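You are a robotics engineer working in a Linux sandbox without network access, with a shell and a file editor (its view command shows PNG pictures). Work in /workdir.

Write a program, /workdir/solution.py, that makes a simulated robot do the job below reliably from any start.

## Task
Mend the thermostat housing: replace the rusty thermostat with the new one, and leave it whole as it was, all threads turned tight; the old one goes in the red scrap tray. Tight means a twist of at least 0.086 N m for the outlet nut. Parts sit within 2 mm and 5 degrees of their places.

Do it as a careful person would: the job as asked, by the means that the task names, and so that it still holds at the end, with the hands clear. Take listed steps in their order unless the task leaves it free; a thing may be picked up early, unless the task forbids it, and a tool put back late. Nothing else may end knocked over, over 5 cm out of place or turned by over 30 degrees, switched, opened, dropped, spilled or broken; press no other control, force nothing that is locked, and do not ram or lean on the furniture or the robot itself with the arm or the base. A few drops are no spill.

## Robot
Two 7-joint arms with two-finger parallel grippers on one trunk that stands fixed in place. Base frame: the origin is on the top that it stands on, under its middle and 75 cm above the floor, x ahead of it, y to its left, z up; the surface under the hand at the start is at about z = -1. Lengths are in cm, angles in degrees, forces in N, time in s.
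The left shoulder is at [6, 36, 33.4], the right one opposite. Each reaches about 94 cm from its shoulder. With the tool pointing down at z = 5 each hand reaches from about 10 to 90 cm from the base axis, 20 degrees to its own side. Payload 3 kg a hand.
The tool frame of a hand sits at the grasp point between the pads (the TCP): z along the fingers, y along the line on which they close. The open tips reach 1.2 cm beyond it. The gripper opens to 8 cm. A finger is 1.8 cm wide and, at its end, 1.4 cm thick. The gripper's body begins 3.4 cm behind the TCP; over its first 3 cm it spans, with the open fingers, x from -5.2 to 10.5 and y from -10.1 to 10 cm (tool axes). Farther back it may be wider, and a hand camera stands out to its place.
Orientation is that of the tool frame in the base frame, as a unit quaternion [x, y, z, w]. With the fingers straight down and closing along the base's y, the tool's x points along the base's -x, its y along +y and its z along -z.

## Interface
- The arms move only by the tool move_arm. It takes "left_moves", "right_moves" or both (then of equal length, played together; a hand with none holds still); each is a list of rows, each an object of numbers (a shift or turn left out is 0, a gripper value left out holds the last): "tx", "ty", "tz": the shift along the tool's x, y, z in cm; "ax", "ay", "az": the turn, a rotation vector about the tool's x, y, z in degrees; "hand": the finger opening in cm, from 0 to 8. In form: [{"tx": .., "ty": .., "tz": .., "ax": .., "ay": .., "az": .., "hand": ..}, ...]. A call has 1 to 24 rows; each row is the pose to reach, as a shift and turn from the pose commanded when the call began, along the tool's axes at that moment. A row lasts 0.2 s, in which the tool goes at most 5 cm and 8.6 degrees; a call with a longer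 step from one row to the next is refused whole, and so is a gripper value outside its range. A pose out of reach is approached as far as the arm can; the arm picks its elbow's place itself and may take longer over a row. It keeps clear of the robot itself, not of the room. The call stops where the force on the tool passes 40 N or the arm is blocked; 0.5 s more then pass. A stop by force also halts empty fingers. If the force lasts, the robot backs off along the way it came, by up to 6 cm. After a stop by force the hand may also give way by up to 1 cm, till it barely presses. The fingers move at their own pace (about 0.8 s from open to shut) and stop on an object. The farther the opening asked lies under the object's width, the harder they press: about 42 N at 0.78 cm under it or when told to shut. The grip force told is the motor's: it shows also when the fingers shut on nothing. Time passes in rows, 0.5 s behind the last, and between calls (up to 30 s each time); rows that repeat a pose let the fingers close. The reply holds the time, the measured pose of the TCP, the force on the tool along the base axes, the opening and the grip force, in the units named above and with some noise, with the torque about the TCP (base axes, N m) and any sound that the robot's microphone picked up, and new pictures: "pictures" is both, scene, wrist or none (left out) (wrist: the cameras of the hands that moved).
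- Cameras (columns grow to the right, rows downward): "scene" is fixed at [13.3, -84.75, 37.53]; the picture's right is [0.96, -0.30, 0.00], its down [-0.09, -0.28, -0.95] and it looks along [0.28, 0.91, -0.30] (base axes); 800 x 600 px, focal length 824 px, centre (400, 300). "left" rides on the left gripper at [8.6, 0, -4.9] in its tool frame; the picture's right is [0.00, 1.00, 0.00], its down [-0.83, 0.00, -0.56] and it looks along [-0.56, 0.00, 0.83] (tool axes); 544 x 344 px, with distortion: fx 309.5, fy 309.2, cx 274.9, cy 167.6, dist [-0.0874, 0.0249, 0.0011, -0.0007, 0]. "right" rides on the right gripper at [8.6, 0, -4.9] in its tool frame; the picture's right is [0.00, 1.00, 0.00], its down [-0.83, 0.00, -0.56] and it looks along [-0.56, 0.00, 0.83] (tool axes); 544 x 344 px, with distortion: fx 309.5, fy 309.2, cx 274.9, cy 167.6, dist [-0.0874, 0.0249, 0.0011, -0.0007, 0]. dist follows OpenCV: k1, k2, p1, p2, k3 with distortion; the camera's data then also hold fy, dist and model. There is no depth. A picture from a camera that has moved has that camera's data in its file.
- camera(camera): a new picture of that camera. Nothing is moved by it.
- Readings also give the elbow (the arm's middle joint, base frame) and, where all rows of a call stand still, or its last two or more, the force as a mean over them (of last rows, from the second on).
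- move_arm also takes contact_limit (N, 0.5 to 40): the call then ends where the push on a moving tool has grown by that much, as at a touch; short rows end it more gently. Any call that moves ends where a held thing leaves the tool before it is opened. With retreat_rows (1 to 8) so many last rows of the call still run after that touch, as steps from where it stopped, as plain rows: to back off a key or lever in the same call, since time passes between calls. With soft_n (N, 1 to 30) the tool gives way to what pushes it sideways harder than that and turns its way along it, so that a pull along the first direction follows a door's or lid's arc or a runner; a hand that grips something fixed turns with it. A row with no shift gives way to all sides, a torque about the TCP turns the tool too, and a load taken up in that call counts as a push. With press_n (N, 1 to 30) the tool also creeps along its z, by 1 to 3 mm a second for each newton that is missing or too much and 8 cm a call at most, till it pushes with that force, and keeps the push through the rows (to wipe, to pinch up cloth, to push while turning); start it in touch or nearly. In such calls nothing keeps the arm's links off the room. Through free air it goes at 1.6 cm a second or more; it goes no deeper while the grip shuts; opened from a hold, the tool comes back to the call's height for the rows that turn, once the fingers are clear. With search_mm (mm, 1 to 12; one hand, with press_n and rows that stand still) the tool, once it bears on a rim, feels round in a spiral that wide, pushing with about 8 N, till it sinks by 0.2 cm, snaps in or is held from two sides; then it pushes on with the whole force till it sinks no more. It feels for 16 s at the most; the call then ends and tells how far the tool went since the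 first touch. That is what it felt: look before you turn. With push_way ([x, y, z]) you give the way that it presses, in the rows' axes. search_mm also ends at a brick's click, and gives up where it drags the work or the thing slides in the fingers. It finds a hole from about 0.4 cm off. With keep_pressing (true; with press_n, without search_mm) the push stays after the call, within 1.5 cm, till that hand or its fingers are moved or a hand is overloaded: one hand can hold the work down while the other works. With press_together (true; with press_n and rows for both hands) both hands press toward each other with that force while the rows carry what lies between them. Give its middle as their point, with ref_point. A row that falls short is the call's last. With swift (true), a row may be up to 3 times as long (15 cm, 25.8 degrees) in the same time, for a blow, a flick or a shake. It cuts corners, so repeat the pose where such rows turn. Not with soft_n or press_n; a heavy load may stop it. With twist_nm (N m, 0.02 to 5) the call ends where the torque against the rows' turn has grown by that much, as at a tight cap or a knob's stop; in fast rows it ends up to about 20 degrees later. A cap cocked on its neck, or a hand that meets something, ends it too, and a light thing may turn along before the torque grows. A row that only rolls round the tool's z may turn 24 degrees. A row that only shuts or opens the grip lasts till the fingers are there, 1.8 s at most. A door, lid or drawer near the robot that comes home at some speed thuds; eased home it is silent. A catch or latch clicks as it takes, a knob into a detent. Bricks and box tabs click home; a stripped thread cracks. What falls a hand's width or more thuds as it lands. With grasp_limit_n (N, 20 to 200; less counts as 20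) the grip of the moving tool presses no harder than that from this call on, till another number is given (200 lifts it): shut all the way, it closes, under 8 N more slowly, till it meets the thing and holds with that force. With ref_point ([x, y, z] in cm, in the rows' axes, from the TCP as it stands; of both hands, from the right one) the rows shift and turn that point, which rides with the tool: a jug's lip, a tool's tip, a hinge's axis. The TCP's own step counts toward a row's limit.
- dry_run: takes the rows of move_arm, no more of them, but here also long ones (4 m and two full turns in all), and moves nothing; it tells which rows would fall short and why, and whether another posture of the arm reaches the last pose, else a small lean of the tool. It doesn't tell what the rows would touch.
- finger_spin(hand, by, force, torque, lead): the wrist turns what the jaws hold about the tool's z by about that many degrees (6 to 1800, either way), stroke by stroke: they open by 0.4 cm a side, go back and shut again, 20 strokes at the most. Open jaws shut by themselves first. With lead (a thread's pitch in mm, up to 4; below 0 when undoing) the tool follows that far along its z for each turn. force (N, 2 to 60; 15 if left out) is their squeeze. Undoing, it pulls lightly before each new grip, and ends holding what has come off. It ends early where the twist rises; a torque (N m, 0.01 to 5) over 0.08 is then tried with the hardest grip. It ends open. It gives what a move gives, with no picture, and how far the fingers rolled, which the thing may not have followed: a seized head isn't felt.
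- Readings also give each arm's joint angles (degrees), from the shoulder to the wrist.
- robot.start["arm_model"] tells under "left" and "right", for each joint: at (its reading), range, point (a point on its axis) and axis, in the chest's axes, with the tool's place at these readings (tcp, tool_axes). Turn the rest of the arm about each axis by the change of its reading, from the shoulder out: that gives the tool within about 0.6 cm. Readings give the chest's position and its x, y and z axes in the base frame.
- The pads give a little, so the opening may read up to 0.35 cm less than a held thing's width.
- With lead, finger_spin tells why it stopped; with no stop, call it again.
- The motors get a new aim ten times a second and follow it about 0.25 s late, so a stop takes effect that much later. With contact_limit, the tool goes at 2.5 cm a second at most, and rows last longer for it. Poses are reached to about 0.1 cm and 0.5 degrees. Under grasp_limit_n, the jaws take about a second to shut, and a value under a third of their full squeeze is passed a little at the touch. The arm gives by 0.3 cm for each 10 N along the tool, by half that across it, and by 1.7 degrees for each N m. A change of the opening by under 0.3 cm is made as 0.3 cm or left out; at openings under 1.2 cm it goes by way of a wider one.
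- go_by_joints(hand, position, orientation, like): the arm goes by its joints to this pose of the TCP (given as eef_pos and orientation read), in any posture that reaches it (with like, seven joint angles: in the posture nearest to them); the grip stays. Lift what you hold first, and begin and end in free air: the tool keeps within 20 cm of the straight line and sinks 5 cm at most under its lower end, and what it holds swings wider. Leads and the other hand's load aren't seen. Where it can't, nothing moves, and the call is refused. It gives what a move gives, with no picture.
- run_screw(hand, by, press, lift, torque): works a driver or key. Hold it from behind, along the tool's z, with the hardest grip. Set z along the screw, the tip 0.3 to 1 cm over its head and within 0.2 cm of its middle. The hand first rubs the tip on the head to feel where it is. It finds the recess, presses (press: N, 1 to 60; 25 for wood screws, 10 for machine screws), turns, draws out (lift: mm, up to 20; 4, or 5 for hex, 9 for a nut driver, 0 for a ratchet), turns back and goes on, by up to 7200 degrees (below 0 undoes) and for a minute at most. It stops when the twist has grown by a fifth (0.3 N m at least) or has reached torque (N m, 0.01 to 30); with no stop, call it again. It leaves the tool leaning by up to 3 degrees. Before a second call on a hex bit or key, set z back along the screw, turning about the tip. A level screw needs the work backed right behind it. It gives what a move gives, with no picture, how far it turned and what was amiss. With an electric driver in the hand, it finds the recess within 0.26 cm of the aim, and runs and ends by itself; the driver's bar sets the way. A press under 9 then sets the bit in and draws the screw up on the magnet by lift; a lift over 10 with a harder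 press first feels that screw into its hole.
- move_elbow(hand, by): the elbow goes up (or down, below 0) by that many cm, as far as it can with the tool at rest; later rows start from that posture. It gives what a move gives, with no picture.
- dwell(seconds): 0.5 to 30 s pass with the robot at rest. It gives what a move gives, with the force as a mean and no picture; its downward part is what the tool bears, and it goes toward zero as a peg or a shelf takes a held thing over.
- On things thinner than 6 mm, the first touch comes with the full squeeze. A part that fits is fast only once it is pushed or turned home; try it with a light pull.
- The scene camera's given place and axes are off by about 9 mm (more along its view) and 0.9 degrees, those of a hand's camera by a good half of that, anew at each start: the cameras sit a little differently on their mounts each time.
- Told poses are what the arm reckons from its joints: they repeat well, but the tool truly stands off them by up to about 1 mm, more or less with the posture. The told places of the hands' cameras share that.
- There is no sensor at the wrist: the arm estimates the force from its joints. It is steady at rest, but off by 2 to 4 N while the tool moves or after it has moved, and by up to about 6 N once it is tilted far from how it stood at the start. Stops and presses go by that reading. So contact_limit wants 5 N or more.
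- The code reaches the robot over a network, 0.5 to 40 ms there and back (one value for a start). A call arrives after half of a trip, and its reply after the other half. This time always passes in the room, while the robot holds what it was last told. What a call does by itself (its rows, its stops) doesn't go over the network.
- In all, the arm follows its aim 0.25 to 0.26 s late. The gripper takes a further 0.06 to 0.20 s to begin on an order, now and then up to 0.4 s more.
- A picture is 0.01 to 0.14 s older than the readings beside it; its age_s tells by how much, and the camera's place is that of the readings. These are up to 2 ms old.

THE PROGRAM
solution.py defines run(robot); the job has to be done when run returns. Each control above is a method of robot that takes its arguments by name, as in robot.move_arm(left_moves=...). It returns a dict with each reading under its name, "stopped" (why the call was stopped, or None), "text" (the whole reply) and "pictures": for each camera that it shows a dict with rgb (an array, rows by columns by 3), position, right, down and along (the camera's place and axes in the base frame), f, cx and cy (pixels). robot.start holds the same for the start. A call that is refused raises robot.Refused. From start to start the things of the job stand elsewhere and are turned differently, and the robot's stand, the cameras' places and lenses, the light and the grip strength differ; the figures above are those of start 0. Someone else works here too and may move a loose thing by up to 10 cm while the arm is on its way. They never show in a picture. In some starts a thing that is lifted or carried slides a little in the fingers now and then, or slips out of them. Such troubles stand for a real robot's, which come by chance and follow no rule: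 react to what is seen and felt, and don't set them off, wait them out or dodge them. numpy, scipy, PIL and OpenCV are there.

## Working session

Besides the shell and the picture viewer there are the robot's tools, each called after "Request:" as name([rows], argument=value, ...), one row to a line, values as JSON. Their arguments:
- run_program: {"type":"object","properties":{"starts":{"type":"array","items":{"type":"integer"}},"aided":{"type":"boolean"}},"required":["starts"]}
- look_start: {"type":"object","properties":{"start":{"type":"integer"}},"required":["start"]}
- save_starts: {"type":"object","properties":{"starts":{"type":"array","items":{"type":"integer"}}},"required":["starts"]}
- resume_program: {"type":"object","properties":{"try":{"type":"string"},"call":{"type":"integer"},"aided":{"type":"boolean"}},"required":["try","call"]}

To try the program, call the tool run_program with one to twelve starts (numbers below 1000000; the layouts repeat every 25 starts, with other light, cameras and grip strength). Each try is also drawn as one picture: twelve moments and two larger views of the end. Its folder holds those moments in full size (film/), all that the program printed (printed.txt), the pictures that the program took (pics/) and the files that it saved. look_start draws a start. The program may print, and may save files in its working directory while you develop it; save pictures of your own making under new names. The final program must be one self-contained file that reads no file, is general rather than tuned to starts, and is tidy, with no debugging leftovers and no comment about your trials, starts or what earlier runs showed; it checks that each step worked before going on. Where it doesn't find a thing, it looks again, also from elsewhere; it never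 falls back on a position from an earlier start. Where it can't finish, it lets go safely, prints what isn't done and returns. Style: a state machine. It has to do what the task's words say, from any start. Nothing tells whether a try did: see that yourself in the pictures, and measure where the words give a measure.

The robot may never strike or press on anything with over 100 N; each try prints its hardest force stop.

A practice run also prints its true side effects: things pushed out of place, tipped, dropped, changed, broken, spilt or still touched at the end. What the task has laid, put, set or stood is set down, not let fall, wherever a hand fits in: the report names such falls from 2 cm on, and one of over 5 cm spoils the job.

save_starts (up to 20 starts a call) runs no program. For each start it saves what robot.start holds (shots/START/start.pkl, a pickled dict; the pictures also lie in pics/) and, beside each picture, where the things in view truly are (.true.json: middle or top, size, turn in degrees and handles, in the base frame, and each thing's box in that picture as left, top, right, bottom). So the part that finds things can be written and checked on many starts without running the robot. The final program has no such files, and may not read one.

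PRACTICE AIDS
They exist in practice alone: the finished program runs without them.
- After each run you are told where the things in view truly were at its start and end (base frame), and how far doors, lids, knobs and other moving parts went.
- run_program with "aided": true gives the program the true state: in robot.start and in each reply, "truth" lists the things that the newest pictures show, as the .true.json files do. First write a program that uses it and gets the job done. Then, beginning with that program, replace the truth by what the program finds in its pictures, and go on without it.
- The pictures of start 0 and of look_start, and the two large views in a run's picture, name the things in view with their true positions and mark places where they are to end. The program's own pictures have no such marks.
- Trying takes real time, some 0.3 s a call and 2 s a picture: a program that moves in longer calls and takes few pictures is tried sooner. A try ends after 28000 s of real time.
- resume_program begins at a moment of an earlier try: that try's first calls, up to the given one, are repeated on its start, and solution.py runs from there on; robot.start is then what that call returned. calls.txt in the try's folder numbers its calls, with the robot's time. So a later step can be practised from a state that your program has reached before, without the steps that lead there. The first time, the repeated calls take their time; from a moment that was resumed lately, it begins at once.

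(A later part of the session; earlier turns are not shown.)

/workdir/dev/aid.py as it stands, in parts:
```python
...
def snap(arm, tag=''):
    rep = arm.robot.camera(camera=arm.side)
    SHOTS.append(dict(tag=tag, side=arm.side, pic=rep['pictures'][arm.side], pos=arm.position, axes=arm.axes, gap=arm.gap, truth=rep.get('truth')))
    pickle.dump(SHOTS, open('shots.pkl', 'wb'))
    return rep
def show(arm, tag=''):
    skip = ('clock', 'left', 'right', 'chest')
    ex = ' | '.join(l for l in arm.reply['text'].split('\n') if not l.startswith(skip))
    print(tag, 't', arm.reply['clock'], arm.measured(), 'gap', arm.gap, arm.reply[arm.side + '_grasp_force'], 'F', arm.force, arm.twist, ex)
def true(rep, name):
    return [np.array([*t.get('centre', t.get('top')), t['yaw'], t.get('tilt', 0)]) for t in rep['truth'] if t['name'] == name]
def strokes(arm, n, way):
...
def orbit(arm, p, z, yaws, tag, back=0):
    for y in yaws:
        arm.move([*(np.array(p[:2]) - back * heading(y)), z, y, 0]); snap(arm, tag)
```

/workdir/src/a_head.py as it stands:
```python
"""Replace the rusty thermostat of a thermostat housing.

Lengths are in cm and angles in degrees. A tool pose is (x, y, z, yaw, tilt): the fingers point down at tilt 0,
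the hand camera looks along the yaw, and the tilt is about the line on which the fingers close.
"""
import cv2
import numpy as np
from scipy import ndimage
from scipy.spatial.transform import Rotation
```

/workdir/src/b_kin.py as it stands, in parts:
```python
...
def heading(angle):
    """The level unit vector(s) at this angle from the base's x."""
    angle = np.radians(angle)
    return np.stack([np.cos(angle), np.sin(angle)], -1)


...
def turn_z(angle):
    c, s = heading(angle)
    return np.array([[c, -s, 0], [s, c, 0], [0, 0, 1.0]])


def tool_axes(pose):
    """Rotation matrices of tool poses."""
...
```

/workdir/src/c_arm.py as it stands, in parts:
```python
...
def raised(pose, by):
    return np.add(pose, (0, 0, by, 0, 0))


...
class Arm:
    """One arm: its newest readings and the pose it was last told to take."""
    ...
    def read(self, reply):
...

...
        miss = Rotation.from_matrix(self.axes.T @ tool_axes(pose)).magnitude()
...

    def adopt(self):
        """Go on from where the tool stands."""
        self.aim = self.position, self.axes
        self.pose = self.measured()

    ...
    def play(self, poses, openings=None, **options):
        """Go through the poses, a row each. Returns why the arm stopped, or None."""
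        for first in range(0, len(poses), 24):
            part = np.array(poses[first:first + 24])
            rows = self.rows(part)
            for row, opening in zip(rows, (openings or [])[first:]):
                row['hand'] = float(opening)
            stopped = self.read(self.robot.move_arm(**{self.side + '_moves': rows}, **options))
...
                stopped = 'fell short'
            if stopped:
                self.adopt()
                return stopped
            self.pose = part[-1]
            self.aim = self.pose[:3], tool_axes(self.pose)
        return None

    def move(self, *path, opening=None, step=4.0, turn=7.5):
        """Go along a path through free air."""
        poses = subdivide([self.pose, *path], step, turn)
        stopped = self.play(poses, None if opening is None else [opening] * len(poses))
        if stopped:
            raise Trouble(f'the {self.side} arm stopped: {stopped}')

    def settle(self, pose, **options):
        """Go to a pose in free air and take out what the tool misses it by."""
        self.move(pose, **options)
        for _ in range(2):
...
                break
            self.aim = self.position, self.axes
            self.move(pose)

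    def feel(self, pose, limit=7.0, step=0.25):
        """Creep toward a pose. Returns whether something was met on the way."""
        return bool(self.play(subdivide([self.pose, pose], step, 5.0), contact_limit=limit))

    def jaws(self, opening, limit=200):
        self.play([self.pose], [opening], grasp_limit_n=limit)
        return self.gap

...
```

View /workdir/view/a.png

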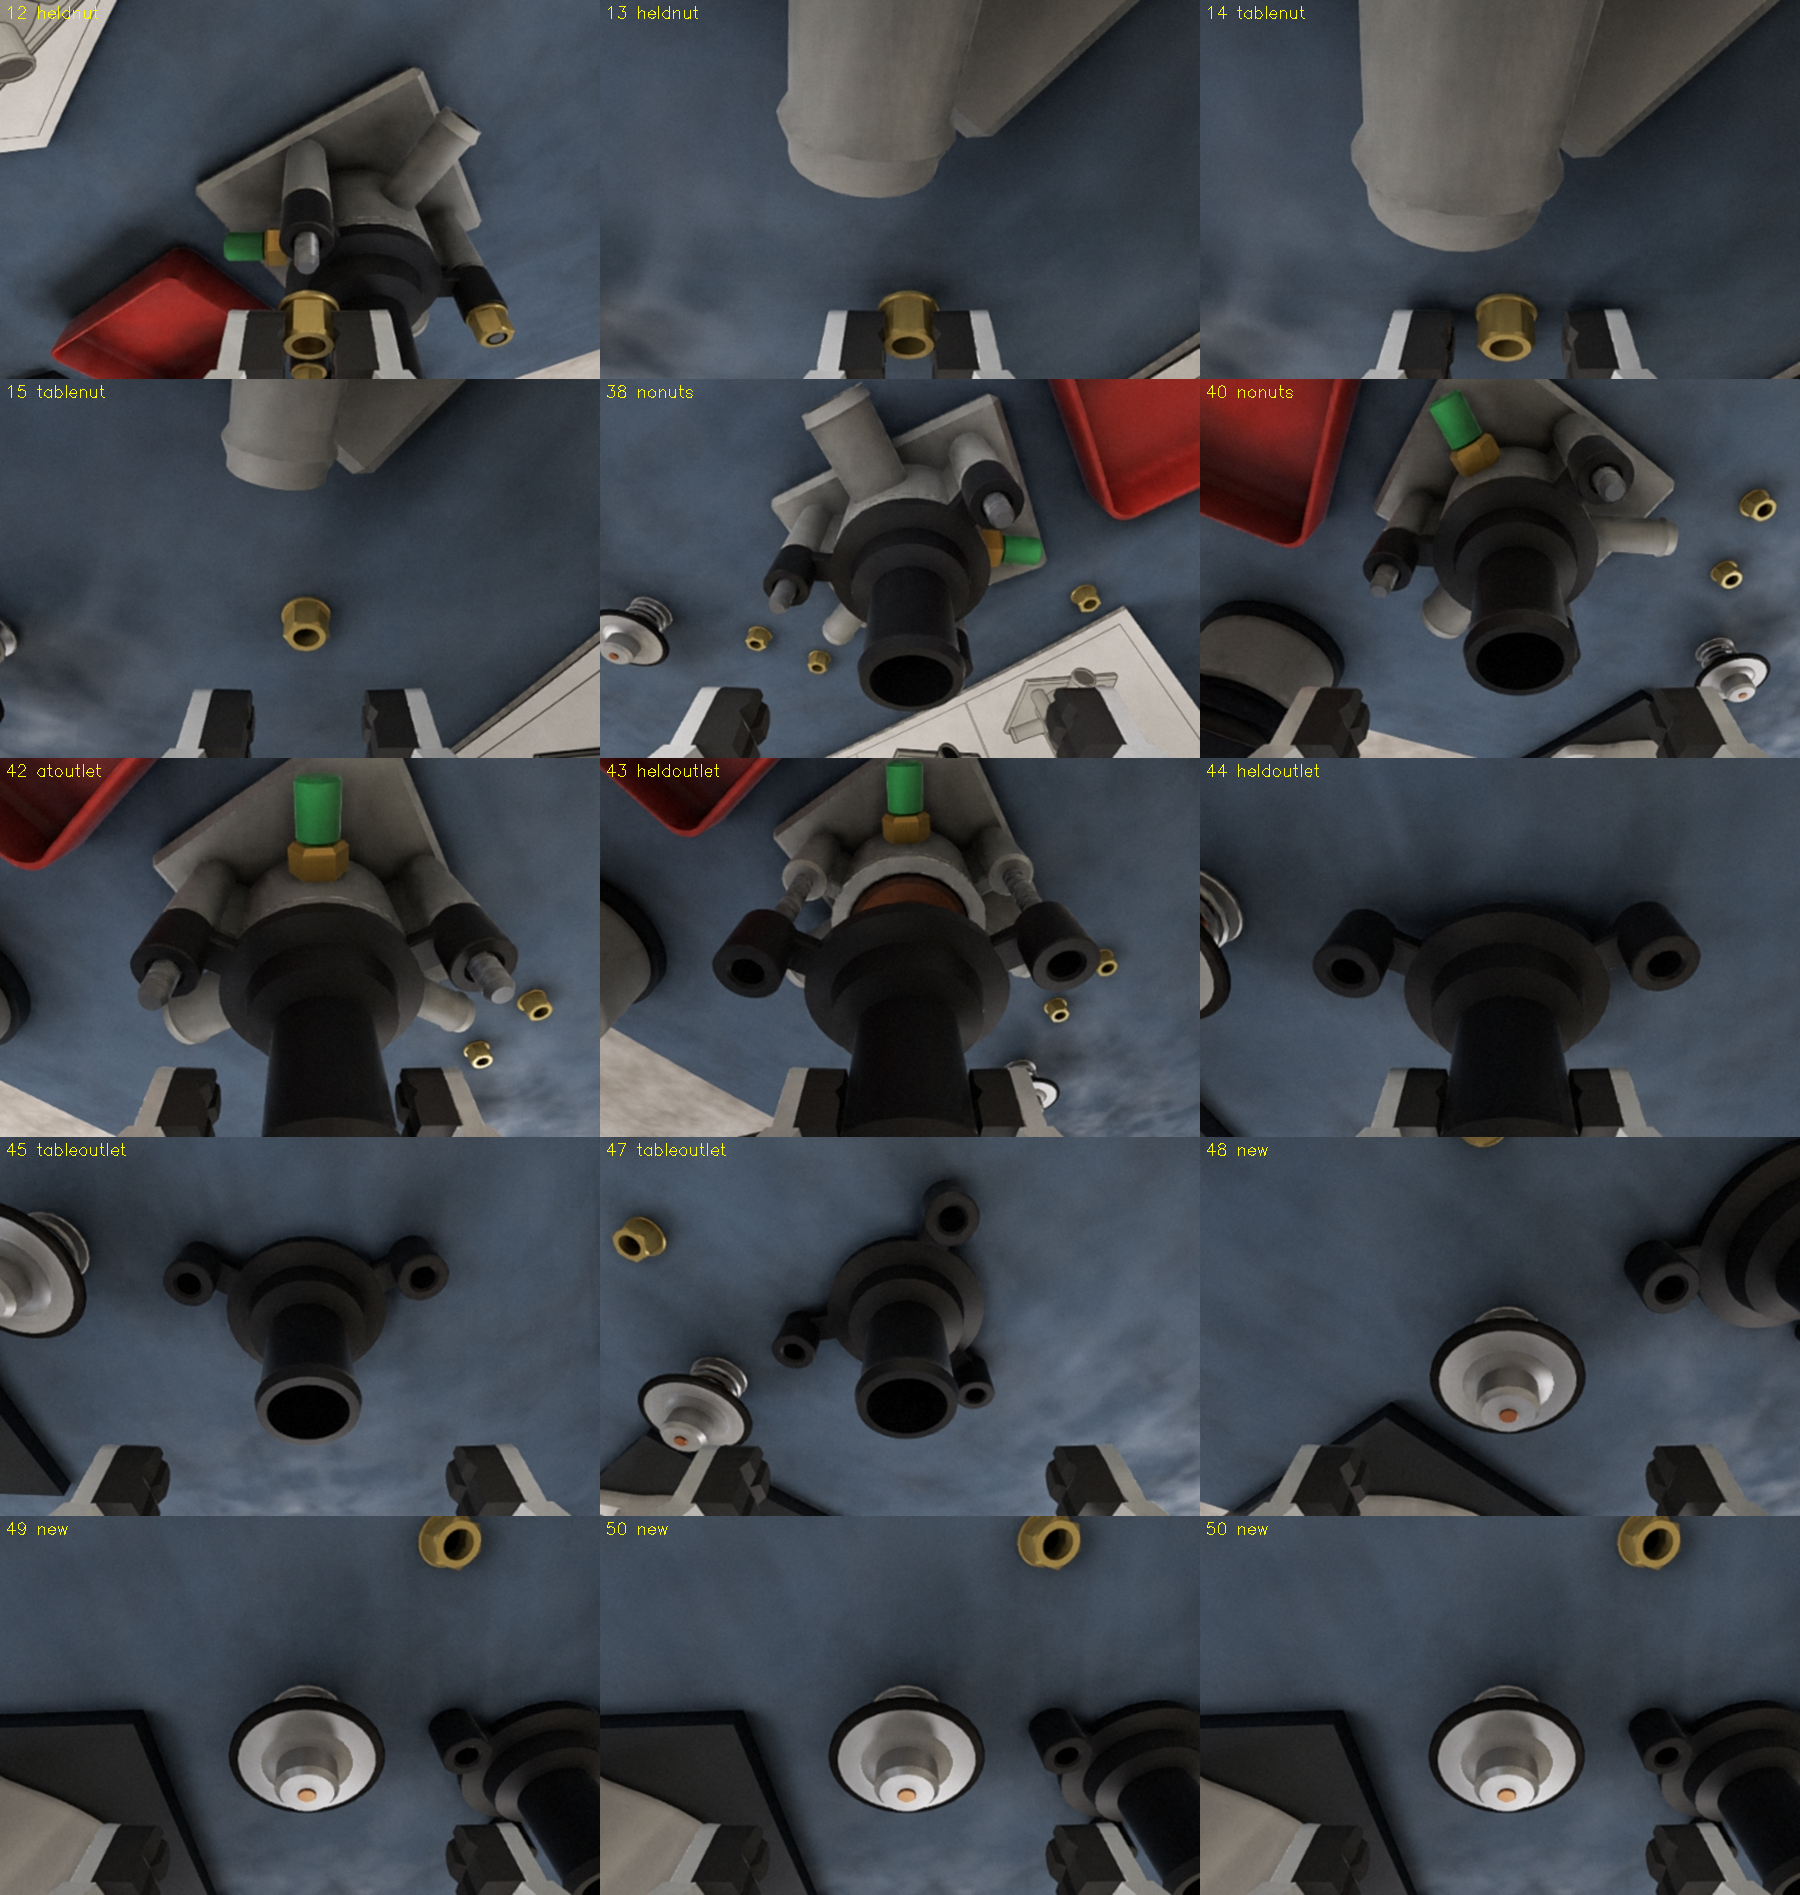

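```bash
cd /workdir && python3 - <<'E'
s=open('src/c_arm.py').read()
s=s.replace("""            if not stopped and np.linalg.norm(self.position - part[-1, :3]) > 1.5:
                stopped = 'fell short'
""","""            if not stopped and not self.stands_at(part[-1], 1.5, 4.0):
                stopped = 'fell short'
""")
s=s.replace("""            miss = Rotation.from_matrix(self.axes.T @ tool_axes(pose)).magnitude()
            if np.linalg.norm(self.position - pose[:3]) < 0.07 and np.degrees(miss) < 0.5:
                break
""","""            if self.stands_at(pose, 0.07, 0.5):
                break
""")
s=s.replace("""    def adopt(self):""","""    def stands_at(self, pose, distance, angle):
        miss = Rotation.from_matrix(self.axes.T @ tool_axes(pose)).magnitude()
        return np.linalg.norm(self.position - pose[:3]) < distance and np.degrees(miss) < angle

    def adopt(self):""")
open('src/c_arm.py','w').write(s)
E
cat > dev/e8.py <<'E'
def run(robot):
    L = Arm(robot, 'left'); z0 = -1.0
    def centre():
        hs = true(L.reply, 'thermostat housing')[0]
        return hs[:2] + (turn_z(hs[3] + 86) @ [0.6, 0.47, 0])[:2], hs[3]
    L.move([22, -12, 12, -70, 0]); L.reply = dict(L.reply, truth=snap(L, 'open')['truth'])
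    c, hy = centre(); print(c, hy, true(L.reply, 'rusty thermostat'))
    c = np.array([21.36, -6.17])
    orbit(L, c, 10, (-20, -80, -140, -200), 'open')
    L.move([*c, 10, -114, 0], opening=3.6)
    print(L.feel([*c, 5.9, -114, 0], step=0.4)); snap(L, 'atold'); L.jaws(0); show(L, 'old')
    L.move(raised(L.pose, 7.0), step=0.7); show(L, 'lifted'); snap(L, 'heldold')
    print(true(L.reply, 'rusty thermostat'), true(L.reply, 'thermostat housing'))
    L.move([18.5, 8, 13, -90, 0]); L.move([18.5, 8, 5, -90, 0]); snap(L, 'heldold')
    print(L.feel([18.5, 8, 3.3, -90, 0], step=0.1)); show(L, 'down'); L.jaws(5)
    L.move(raised(L.pose, 4)); snap(L, 'tray'); L.move(raised(L.pose, 5), opening=8); snap(L, 'tray')
    print(true(L.reply, 'rusty thermostat'))
    orbit(L, c, 10, (-20, -80, -140, -200), 'empty')
    L.move([*c, 12, -90, 0], [22.6, -26.7, 12, -90, 0], [22.6, -26.7, 6, -90, 0], opening=3.6); snap(L, 'new')
    print(L.feel([22.6, -26.7, 3.7, -90, 0], step=0.4)); snap(L, 'atnew'); L.jaws(0); show(L, 'new')
    L.move([22.6, -26.7, 13, -90, 0], [*c, 13, -114, 0]); snap(L, 'heldnew')
    L.settle(np.array([*c, 9.5, -114, 0])); snap(L, 'heldnew')
    print(L.feel([*c, 5.0, -114, 0], step=0.2)); show(L, 'seated'); snap(L, 'heldnew'); L.jaws(3.6)
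    L.move(raised(L.pose, 4), opening=3.6); snap(L, 'fitted'); print(true(L.reply, 'new thermostat'), true(L.reply, 'thermostat housing'))
    L.move([*c, 13, -90, 0], [33, -30, 13, -90, 0], [33, -30, 8, -90, 0], opening=5); snap(L, 'tableoutlet')
    L.feel([33, -30, 3.8, -90, 0], step=0.5); L.jaws(0); show(L, 'outlet')
    L.move([33, -30, 13, -90, 0]); L.settle(np.array([21.24, -6.21, 12.6, -115.8, 0])); snap(L, 'heldoutlet')
    print(true(L.reply, 'water outlet'))
    print(L.feel([21.24, -6.21, 8.3, -115.8, 0], step=0.2)); show(L, 'seated'); L.jaws(5); snap(L, 'atoutlet')
    print(true(L.reply, 'water outlet'), true(L.reply, 'thermostat housing'))
    L.move(raised(L.pose, 4), [27.05, -20, 13, -105, 0], [27.05, -20, 3, -105, 0]); L.jaws(2.4); snap(L, 'tablenut')
    L.feel([27.05, -20, 0.55, -105, 0]); L.jaws(0); show(L, 'nut')
    L.move([27.05, -20, 12.5, -105, 0])
    n = c + 5 * heading(hy + 90 + 120)
    L.move([*n, 12.5, -24, 0]); L.settle(np.array([*n, 9.4, -24, 0])); snap(L, 'heldnut')
    nut = lambda: (min(true(L.reply, 'outlet nut'), key=lambda t: np.linalg.norm(t[:2] - n[:2])), true(L.reply, 'thermostat housing')[0])
    print(n, nut())
    print(L.feel([*n, 7.9, -24, 0], step=0.06, limit=6)); show(L, 'on stud'); print(nut()); snap(L, 'onstud')
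    L.move(raised(L.pose, 0.05))
    for k in range(11):
        strokes(L, 3, -1); show(L, str(3 * k + 3)); print('   ', nut())
        if k % 2 == 0: snap(L, 'screw')
E
cat src/a_head.py src/b_kin.py src/c_arm.py dev/aid.py dev/e8.py > solution.py
```

```text
(no output)
```

Request:
resume_program(try="011_start0", call=210, aided=true)

```text
start 0: the program crashed; ended at 508 s after 34 calls; force stops 0; side effects: none; picture: runs/012_start0/film.png
truly, at the start (base frame, cm): thermostat housing middle [20.7, -6.7, 3.2], turned -86.0 degrees; new thermostat middle [22.6, -26.7, 1.1], turned 70.0 degrees; water outlet middle [22.5, -6.2, 7.2], turned -86.0 degrees; outlet nut middle [26.3, -5.9, 6.8], turned -86.0 degrees; outlet nut middle [18.5, -2.1, 6.8], turned -86.0 degrees; outlet nut middle [19.1, -10.7, 6.8], turned -86.0 degrees; scrap top [17.3, 9.8, -0.6], turned -78.0 degrees; leaflet middle [49.9, -9.6, 12.3], turned -67.0 degrees
truly, at the end (base frame, cm): thermostat housing middle [20.8, -6.7, 3.2], turned -84.0 degrees; new thermostat middle [22.6, -26.7, 1.1], turned 70.0 degrees; water outlet middle [34.1, -29.2, 2.0], turned -58.0 degrees; outlet nut middle [30.9, -17.0, -0.4], turned 165.0 degrees; outlet nut middle [31.1, 3.0, -0.4], turned -46.0 degrees; outlet nut middle [27.1, -20.0, -0.4], turned 104.0 degrees; rusty thermostat middle [18.6, 7.8, 1.5], turned -60.0 degrees; scrap top [17.3, 9.8, -0.6], turned -78.0 degrees; leaflet middle [50.1, -9.9, 12.3], turned -67.0 degrees; red scrap tray middle [17.3, 9.8, 0.5], turned -78.0 degrees
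[21.38 -6.11] -84.0 [array([ 21.4,  -6.2,   3.3, -84. ,   0. ])]
False
old t 483.4 [  21.4    -6.18    5.9  -113.83   -0.06] gap 1.98 41.9 F [0.4 1.1 1.2] 0.2 
lifted t 486.0 [  21.4    -6.15   12.88 -113.92   -0.22] gap 1.98 42.3 F [ 0.9 -0.8  1.7] 0.0 
[array([ 21.4,  -6.2,  10.3, -84. ,   0. ])] [array([ 20.8,  -6.7,   3.2, -84. ,   0. ])]
True
down t 491.1 [ 18.54   7.92   4.09 -89.84   0.  ] gap 1.98 42.2 F [-0.2 -0.9  1.8] 0.05 stopped in row 12 (left hand): the force on the tool changed by as much as was asked; the commanded pose now lies on the row's line, as far along as the tool got
[array([ 18.6,   7.8,   1.5, -60. ,   0. ])]
Traceback (most recent call last):
  File "solution.py", line 326, in run
    L.move([*c, 12, -90, 0], [22.6, -26.7, 12, -90, 0], [22.6, -26.7, 6, -90, 0], opening=3.6); snap(L, 'new')
    ~~~~~~^^^^^^^^^^^^^^^^^^^^^^^^^^^^^^^^^^^^^^^^^^^^^^^^^^^^^^^^^^^^^^^^^^^^^^^^^^^^^^^^^^^^
  File "solution.py", line 242, in move
    raise Trouble(f'the {self.side} arm stopped: {stopped}')
<run_path>.Trouble: the left arm stopped: fell short
```

```bash
cd /workdir; head -32 runs/012*/printed.txt | cut -c1-180; tail -2 runs/012*/calls.txt
```

```text
[21.38 -6.11] -84.0 [array([ 21.4,  -6.2,   3.3, -84. ,   0. ])]
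False
old t 483.4 [  21.4    -6.18    5.9  -113.83   -0.06] gap 1.98 41.9 F [0.4 1.1 1.2] 0.2 
lifted t 486.0 [  21.4    -6.15   12.88 -113.92   -0.22] gap 1.98 42.3 F [ 0.9 -0.8  1.7] 0.0 
[array([ 21.4,  -6.2,  10.3, -84. ,   0. ])] [array([ 20.8,  -6.7,   3.2, -84. ,   0. ])]
True
down t 491.1 [ 18.54   7.92   4.09 -89.84   0.  ] gap 1.98 42.2 F [-0.2 -0.9  1.8] 0.05 stopped in row 12 (left hand): the force on the tool changed by as much as was asked; the co
[array([ 18.6,   7.8,   1.5, -60. ,   0. ])]
Traceback (most recent call last):
  File "solution.py", line 326, in run
    L.move([*c, 12, -90, 0], [22.6, -26.7, 12, -90, 0], [22.6, -26.7, 6, -90, 0], opening=3.6); snap(L, 'new')
    ~~~~~~^^^^^^^^^^^^^^^^^^^^^^^^^^^^^^^^^^^^^^^^^^^^^^^^^^^^^^^^^^^^^^^^^^^^^^^^^^^^^^^^^^^^
  File "solution.py", line 242, in move
    raise Trouble(f'the {self.side} arm stopped: {stopped}')
<run_path>.Trouble: the left arm stopped: fell short
243 502.7 s camera
244 507.6 s move_arm
```

```bash
cd /workdir && sed -i "s/    L = Arm(robot, 'left'); z0 = -1.0/    L = Arm(robot, 'left'); z0 = -1.0; R = Arm(robot, 'right'); print(R.take_posture([-125, 5, 0, 105, 0, 70, 0])); show(L); print(L.joints)/" dev/e8.py && cat src/a_head.py src/b_kin.py src/c_arm.py dev/aid.py dev/e8.py > solution.py
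```

```text
(no output)
```

Request:
resume_program(try="011_start0", call=210, aided=true)

```text
start 0: the program crashed; ended at 512 s after 35 calls; force stops 0; side effects: none; picture: runs/013_start0/film.png
truly, at the start (base frame, cm): thermostat housing middle [20.7, -6.7, 3.2], turned -86.0 degrees; new thermostat middle [22.6, -26.7, 1.1], turned 70.0 degrees; water outlet middle [22.5, -6.2, 7.2], turned -86.0 degrees; outlet nut middle [26.3, -5.9, 6.8], turned -86.0 degrees; outlet nut middle [18.5, -2.1, 6.8], turned -86.0 degrees; outlet nut middle [19.1, -10.7, 6.8], turned -86.0 degrees; scrap top [17.3, 9.8, -0.6], turned -78.0 degrees; leaflet middle [49.9, -9.6, 12.3], turned -67.0 degrees
truly, at the end (base frame, cm): thermostat housing middle [20.8, -6.7, 3.2], turned -84.0 degrees; new thermostat middle [22.6, -26.7, 1.1], turned 70.0 degrees; water outlet middle [34.1, -29.2, 2.0], turned -58.0 degrees; outlet nut middle [30.9, -17.0, -0.4], turned 165.0 degrees; outlet nut middle [31.1, 3.0, -0.4], turned -46.0 degrees; outlet nut middle [27.1, -20.0, -0.4], turned 104.0 degrees; rusty thermostat middle [18.6, 7.9, 1.5], turned -60.0 degrees; scrap top [17.3, 9.8, -0.6], turned -78.0 degrees; leaflet middle [50.1, -9.9, 12.3], turned -67.0 degrees; red scrap tray middle [17.3, 9.8, 0.5], turned -78.0 degrees
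True
 t 466.4 [  42.66  -22.65    9.99 -102.5     0.23] gap 7.96 0.0 F [-1.2 -1.3  2.2] 0.06 
[ 59.1  41.6  -1.3  92.6   1.1  46.  -45.1]
[21.38 -6.11] -84.0 [array([ 21.4,  -6.2,   3.3, -84. ,   0. ])]
False
old t 486.8 [  21.38   -6.22    5.91 -114.08    0.  ] gap 1.98 41.7 F [0.6 0.7 0.6] 0.05 
lifted t 489.3 [  21.39   -6.12   12.89 -114.08    0.  ] gap 1.98 42.1 F [0.7 0.2 0.9] -0.01 
[array([ 21.4,  -6.1,  10.3, -84. ,   0. ])] [array([ 20.8,  -6.7,   3.2, -84. ,   0. ])]
True
down t 494.6 [ 18.52   7.89   4.11 -90.    -0.24] gap 1.98 42.3 F [0.2 0.7 1.3] 0.01 stopped in row 13 (left hand): the force on the tool changed by as much as was asked; the commanded pose now lies on the row's line, as far along as the tool got
[array([ 18.6,   7.9,   1.5, -60. ,   0. ])]
Traceback (most recent call last):
  File "solution.py", line 326, in run
    L.move([*c, 12, -90, 0], [22.6, -26.7, 12, -90, 0], [22.6, -26.7, 6, -90, 0], opening=3.6); snap(L, 'new')
    ~~~~~~^^^^^^^^^^^^^^^^^^^^^^^^^^^^^^^^^^^^^^^^^^^^^^^^^^^^^^^^^^^^^^^^^^^^^^^^^^^^^^^^^^^^
  File "solution.py", line 242, in move
    raise Trouble(f'the {self.side} arm stopped: {stopped}')
<run_path>.Trouble: the left arm stopped: fell short
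```

```bash
cd /workdir; head -28 runs/013*/printed.txt | cut -c1-250; tail -2 runs/013*/calls.txt
```

```text
True
 t 466.4 [  42.66  -22.65    9.99 -102.5     0.23] gap 7.96 0.0 F [-1.2 -1.3  2.2] 0.06 
[ 59.1  41.6  -1.3  92.6   1.1  46.  -45.1]
[21.38 -6.11] -84.0 [array([ 21.4,  -6.2,   3.3, -84. ,   0. ])]
False
old t 486.8 [  21.38   -6.22    5.91 -114.08    0.  ] gap 1.98 41.7 F [0.6 0.7 0.6] 0.05 
lifted t 489.3 [  21.39   -6.12   12.89 -114.08    0.  ] gap 1.98 42.1 F [0.7 0.2 0.9] -0.01 
[array([ 21.4,  -6.1,  10.3, -84. ,   0. ])] [array([ 20.8,  -6.7,   3.2, -84. ,   0. ])]
True
down t 494.6 [ 18.52   7.89   4.11 -90.    -0.24] gap 1.98 42.3 F [0.2 0.7 1.3] 0.01 stopped in row 13 (left hand): the force on the tool changed by as much as was asked; the commanded pose now lies on the row's line, as far along as the tool got
[array([ 18.6,   7.9,   1.5, -60. ,   0. ])]
Traceback (most recent call last):
  File "solution.py", line 326, in run
    L.move([*c, 12, -90, 0], [22.6, -26.7, 12, -90, 0], [22.6, -26.7, 6, -90, 0], opening=3.6); snap(L, 'new')
    ~~~~~~^^^^^^^^^^^^^^^^^^^^^^^^^^^^^^^^^^^^^^^^^^^^^^^^^^^^^^^^^^^^^^^^^^^^^^^^^^^^^^^^^^^^
  File "solution.py", line 242, in move
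    raise Trouble(f'the {self.side} arm stopped: {stopped}')
<run_path>.Trouble: the left arm stopped: fell short
244 506.8 s camera
245 511.8 s move_arm
```

```bash
cd /workdir && ls && cat src/a_head.py src/b_kin.py src/c_arm.py
```

```text
dev
mont.py
pics
runs
shots
solution.py
src
start0
view
"""Replace the rusty thermostat of a thermostat housing.

Lengths are in cm and angles in degrees. A tool pose is (x, y, z, yaw, tilt): the fingers point down at tilt 0,
the hand camera looks along the yaw, and the tilt is about the line on which the fingers close.
"""
import cv2
import numpy as np
from scipy import ndimage
from scipy.spatial.transform import Rotation


# ---------------------------------------------------------------- the robot's shape

SIDES = {'left': 1.0, 'right': -1.0}
SHOULDER = (6.0, 36.0)
LINKS = [(0, 33.4, 0), (0, 0, -90), (0, 31.6, 90), (8.25, 0, 90), (-8.25, 38.4, -90), (0, 0, 90), (8.8, 20.7, 90)]
JOINT_SIGN = np.array([1, 1, 1, -1, 1, -1, 1.0])
JOINT_ZERO = np.array([0, 0, 0, 0, 0, 180, 180.0])
JOINT_LOW = np.array([-164, -99, -164, 6, -164, -33, -209.0])
JOINT_HIGH = np.array([164, 99, 164, 174, 164, 179, 119.0])
# Capsules as (link, one end, other end, radius); link 7 is the tool frame.
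ARM_CAPSULES = [
    (0, (-10, 0, 0), (-2, 0, 1), 9.5), (0, (0, 0, 6), (0, 0, 20), 6.8),
    (1, (0, -1, -10), (0, -5, 0), 6.0), (1, (0, -7, 0), (0, 7, 0), 6.0),
    (2, (0, 0, 5), (0, -10, 1), 6.0), (2, (0, -12, 0), (0, -22, 0), 6.0),
    (3, (1, 0, -7), (8.25, 4, 0), 5.6), (4, (0, 0, -5.5), (0, 0, 5.5), 5.5), (4, (0, 0, 4), (-8.25, 8, 0), 5.6),
    (5, (0, 0, -28), (0, 0, -21), 5.6), (5, (0, 3, -18), (0, 5, -16), 4.5), (5, (0, 8, -13), (0, 9, -5), 3.2),
    (5, (0, 8, 0), (0, 0, 0), 4.8), (6, (4, 0, 0), (8.8, 0, 0), 4.8), (6, (8.8, 4, 0), (8.8, -6, 0), 4.6),
    (7, (3, 0, -12.5), (6, 0, -12.5), 3.0), (7, (0, -7.7, -9.2), (0, 7.7, -9.2), 3.0),
    (7, (0, -8, -5.6), (0, 8, -5.6), 2.3), (7, (8.7, 0, -5.3), (8.7, 0, -5.3), 2.0)]
MAST_CAPSULES = [((0, 0, 1), (0, 0, 5), 5.0), ((-8, 0, 10), (4.3, 0, 10), 2.8), ((0, 0, 11), (-14, 0, 80), 1.8)]


def heading(angle):
    """The level unit vector(s) at this angle from the base's x."""
    angle = np.radians(angle)
    return np.stack([np.cos(angle), np.sin(angle)], -1)


def bearing(vector):
    return np.degrees(np.arctan2(vector[..., 1], vector[..., 0]))


def wrap(angle, period=360.0):
    return (angle + period / 2) % period - period / 2


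def turn_z(angle):
    c, s = heading(angle)
    return np.array([[c, -s, 0], [s, c, 0], [0, 0, 1.0]])


def tool_axes(pose):
    """Rotation matrices of tool poses."""
    pose = np.asarray(pose, float)
    yaw, tilt = np.radians(pose[..., 3]), np.radians(pose[..., 4])
    c, s, ct, st = np.cos(yaw), np.sin(yaw), np.cos(tilt), np.sin(tilt)
    return np.stack([np.stack([-c * ct, -s * ct, st], -1), np.stack([-s, c, 0 * c], -1),
                     np.stack([-c * st, -s * st, -ct], -1)], -1)


def link_frames(joints, side):
    """Frames of the links 0 to 7 for any batch of joint angles. The left arm is the right one's mirror image."""
    angles = np.radians(np.asarray(joints) * JOINT_SIGN + JOINT_ZERO)
    frame = np.zeros(angles.shape[:-1] + (4, 4)) + np.diag([1, -SIDES[side], 1, 1])
    frame[..., :2, 3] = SHOULDER[0], SIDES[side] * SHOULDER[1]
    frames = [frame]
    for i, (a, d, twist) in enumerate(LINKS):
        c, s = np.cos(angles[..., i]), np.sin(angles[..., i])
        ct, st = heading(twist)
        step = np.zeros_like(frame)
        step[..., :3, 0] = np.stack([c, s * ct, s * st], -1)
        step[..., :3, 1] = np.stack([-s, c * ct, c * st], -1)
        step[..., :3, 2] = 0, -st, ct
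        step[..., :, 3] = a, -st * d, ct * d, 1
        frame = frame @ step
        frames.append(frame)
    frames[-1] = frames[-1] * [1, -SIDES[side], 1, 1]
    return np.stack(frames, -3)


def roll_out(joints, paths, side):
    """Joint angles along each of a batch of tool paths, and how far the tool falls short on them."""
    joints = np.tile(np.asarray(joints, float), (len(paths), 1))
    wanted = tool_axes(paths)
    track, short = [], []
    for k in range(paths.shape[1]):
        for attempt in range(3):
            frames = link_frames(joints, side)
            tool = frames[:, 7]
            turn = 0.5 * np.cross(tool[:, :3, :3], wanted[:, k], axis=1).sum(2)
            error = np.concatenate([(paths[:, k, :3] - tool[:, :3, 3]) / 30, turn], 1)
            if attempt == 2:
                break
            axes = frames[:, 1:, :3, 2] * (-SIDES[side] * JOINT_SIGN)[:, None]
            levers = np.cross(axes, tool[:, None, :3, 3] - frames[:, 1:, :3, 3]) / 30
            columns = np.concatenate([levers, axes], 2)
            gram = columns.transpose(0, 2, 1) @ columns + 1e-3 * np.eye(6)
            step = np.degrees(columns @ np.linalg.solve(gram, error[..., None]))[..., 0]
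            joints = np.clip(joints + np.clip(step, -25, 25), JOINT_LOW, JOINT_HIGH)
        track.append(joints)
        short.append(30 * np.linalg.norm(error, axis=1))
    return np.stack(track, 1), np.stack(short, 1)


def capsule_balls(capsules):
    """Rows of (link, x, y, z, radius) that fill the capsules."""
    balls = []
    for link, a, b, radius in capsules:
        count = 1 + int(np.ceil(np.linalg.norm(np.subtract(a, b)) / (1.3 * radius)))
        balls += [(link, *point, radius) for point in np.linspace(a, b, count)]
    return np.array(balls)


ARM_BALLS = capsule_balls([c for c in ARM_CAPSULES if c[0] >= 3])


def ball_centres(frames, balls=ARM_BALLS):
    own = frames[..., balls[:, 0].astype(int), :3, :]
    return np.einsum('...nij,nj->...ni', own[..., :3], balls[:, 1:4]) + own[..., 3]


def placed_capsules(joints, side, last_link=7):
    frames = link_frames(joints, side)
    return [(frames[link, :3] @ (*a, 1), frames[link, :3] @ (*b, 1), radius)
            for link, a, b, radius in ARM_CAPSULES if link <= last_link]


def capsule_distance(points, capsules):
    """Distance from each point to the nearest of the capsules."""
    nearest = np.full(points.shape[:-1], np.inf)
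    for a, b, radius in capsules:
        along, offset = np.subtract(b, a), points - a
        share = np.clip(offset @ along / (along @ along + 1e-9), 0, 1)
        offset = offset - share[..., None] * along
        nearest = np.minimum(nearest, np.sqrt(np.einsum('...i,...i', offset, offset)) - radius)
    return nearest


def self_clearance(track, side, other_joints):
    """How far an arm stays from the mast, the other arm and its own column."""
    other = 'left' if side == 'right' else 'right'
    frames = link_frames(track, side)
    centres = ball_centres(frames)
    gaps = capsule_distance(centres, MAST_CAPSULES + placed_capsules(other_joints, other)) - ARM_BALLS[:, 4]
    outer = ARM_BALLS[:, 0] >= 6
    own = capsule_distance(centres[..., outer, :], placed_capsules(np.zeros(7), side, 0))
    shoulder = frames[..., 1, :3, :]
    local = np.einsum('...ij,...ni->...nj', shoulder[..., :3], centres[..., outer, :] - shoulder[..., None, :, 3])
    own = np.minimum(own, capsule_distance(local, [c[1:] for c in ARM_CAPSULES if c[0] == 1]))
    return np.minimum(gaps.min(-1), (own - ARM_BALLS[outer, 4]).min(-1)), centres


# ---------------------------------------------------------------- driving one arm

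class Trouble(Exception):
    """A step did not work."""


def raised(pose, by):
    return np.add(pose, (0, 0, by, 0, 0))


def turned(pose, by):
    return np.add(pose, (0, 0, 0, by, 0))


def subdivide(path, step, turn):
    """The poses after the first one along a path, no more than step and turn apart."""
    poses = []
    for a, b in zip(path[:-1], path[1:]):
        change = np.subtract(b, a)
        count = max(np.linalg.norm(change[:3]) / step, np.linalg.norm(change[3:]) / turn)
        poses += list(np.linspace(a, b, 1 + max(1, int(np.ceil(count - 1e-6))))[1:])
    return poses


class Arm:
    """One arm: its newest readings and the pose it was last told to take."""

    def __init__(self, robot, side):
        self.robot, self.side, self.sign = robot, side, SIDES[side]
        self.read(robot.start)
        self.adopt()

    def read(self, reply):
        self.reply = reply
        self.position = np.array(reply[self.side + '_eef_pos'])
        self.axes = Rotation.from_quat(reply[self.side + '_orientation']).as_matrix()
        self.joints = np.array(reply[self.side + '_joint angles'])
        self.gap = reply[self.side + '_finger_gap']
        self.force = np.array(reply[self.side + '_wrist_force'])
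        self.twist = reply[self.side + '_ft_torque'][2]
        return reply['stopped']

    def measured(self):
        yaw = bearing(self.axes[:, 1]) - 90
        return np.array([*self.position, yaw, np.degrees(np.arctan2(self.axes[2, 0], -self.axes[2, 2]))])

    def stands_at(self, pose, distance, angle):
        miss = Rotation.from_matrix(self.axes.T @ tool_axes(pose)).magnitude()
        return np.linalg.norm(self.position - pose[:3]) < distance and np.degrees(miss) < angle

    def adopt(self):
        """Go on from where the tool stands."""
        self.aim = self.position, self.axes
        self.pose = self.measured()

    def rows(self, poses):
        position, axes = self.aim
        rows, before = [], np.zeros(3)
        for pose in poses:
            turn = Rotation.from_matrix(axes.T @ tool_axes(pose)).as_rotvec(degrees=True)
            long_way = turn * (1 - 360 / max(np.linalg.norm(turn), 1e-9))
            before = min(turn, long_way, key=lambda option: np.linalg.norm(option - before))
            values = [*(axes.T @ (pose[:3] - position)), *before]
            rows.append(dict(zip(('tx', 'ty', 'tz', 'ax', 'ay', 'az'), (round(float(v), 4) for v in values))))
        return rows

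    def play(self, poses, openings=None, **options):
        """Go through the poses, a row each. Returns why the arm stopped, or None."""
        for first in range(0, len(poses), 24):
            part = np.array(poses[first:first + 24])
            rows = self.rows(part)
            for row, opening in zip(rows, (openings or [])[first:]):
                row['hand'] = float(opening)
            stopped = self.read(self.robot.move_arm(**{self.side + '_moves': rows}, **options))
            if not stopped and not self.stands_at(part[-1], 1.5, 4.0):
                stopped = 'fell short'
            if stopped:
                self.adopt()
                return stopped
            self.pose = part[-1]
            self.aim = self.pose[:3], tool_axes(self.pose)
        return None

    def move(self, *path, opening=None, step=4.0, turn=7.5):
        """Go along a path through free air."""
        poses = subdivide([self.pose, *path], step, turn)
        stopped = self.play(poses, None if opening is None else [opening] * len(poses))
        if stopped:
            raise Trouble(f'the {self.side} arm stopped: {stopped}')

    def settle(self, pose, **options):
        """Go to a pose in free air and take out what the tool misses it by."""
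        self.move(pose, **options)
        for _ in range(2):
            if self.stands_at(pose, 0.07, 0.5):
                break
            self.aim = self.position, self.axes
            self.move(pose)

    def feel(self, pose, limit=7.0, step=0.25):
        """Creep toward a pose. Returns whether something was met on the way."""
        return bool(self.play(subdivide([self.pose, pose], step, 5.0), contact_limit=limit))

    def jaws(self, opening, limit=200):
        self.play([self.pose], [opening], grasp_limit_n=limit)
        return self.gap

    def reaches(self, path):
        try:
            reply = self.robot.dry_run(**{self.side + '_moves': self.rows(path)})
        except self.robot.Refused:
            return False
        return 'fall short' not in reply['text']

    def take_posture(self, joints):
        """Go to these joint angles through free air. Returns whether that worked."""
        tool = link_frames(joints, self.side)[7]
        try:
            stopped = self.read(self.robot.go_by_joints(
                hand=self.side, position=tool[:3, 3].tolist(), like=[float(angle) for angle in joints],
                orientation=Rotation.from_matrix(tool[:3, :3]).as_quat().tolist()))
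        except self.robot.Refused:
            return False
        self.adopt()
        return not stopped
```

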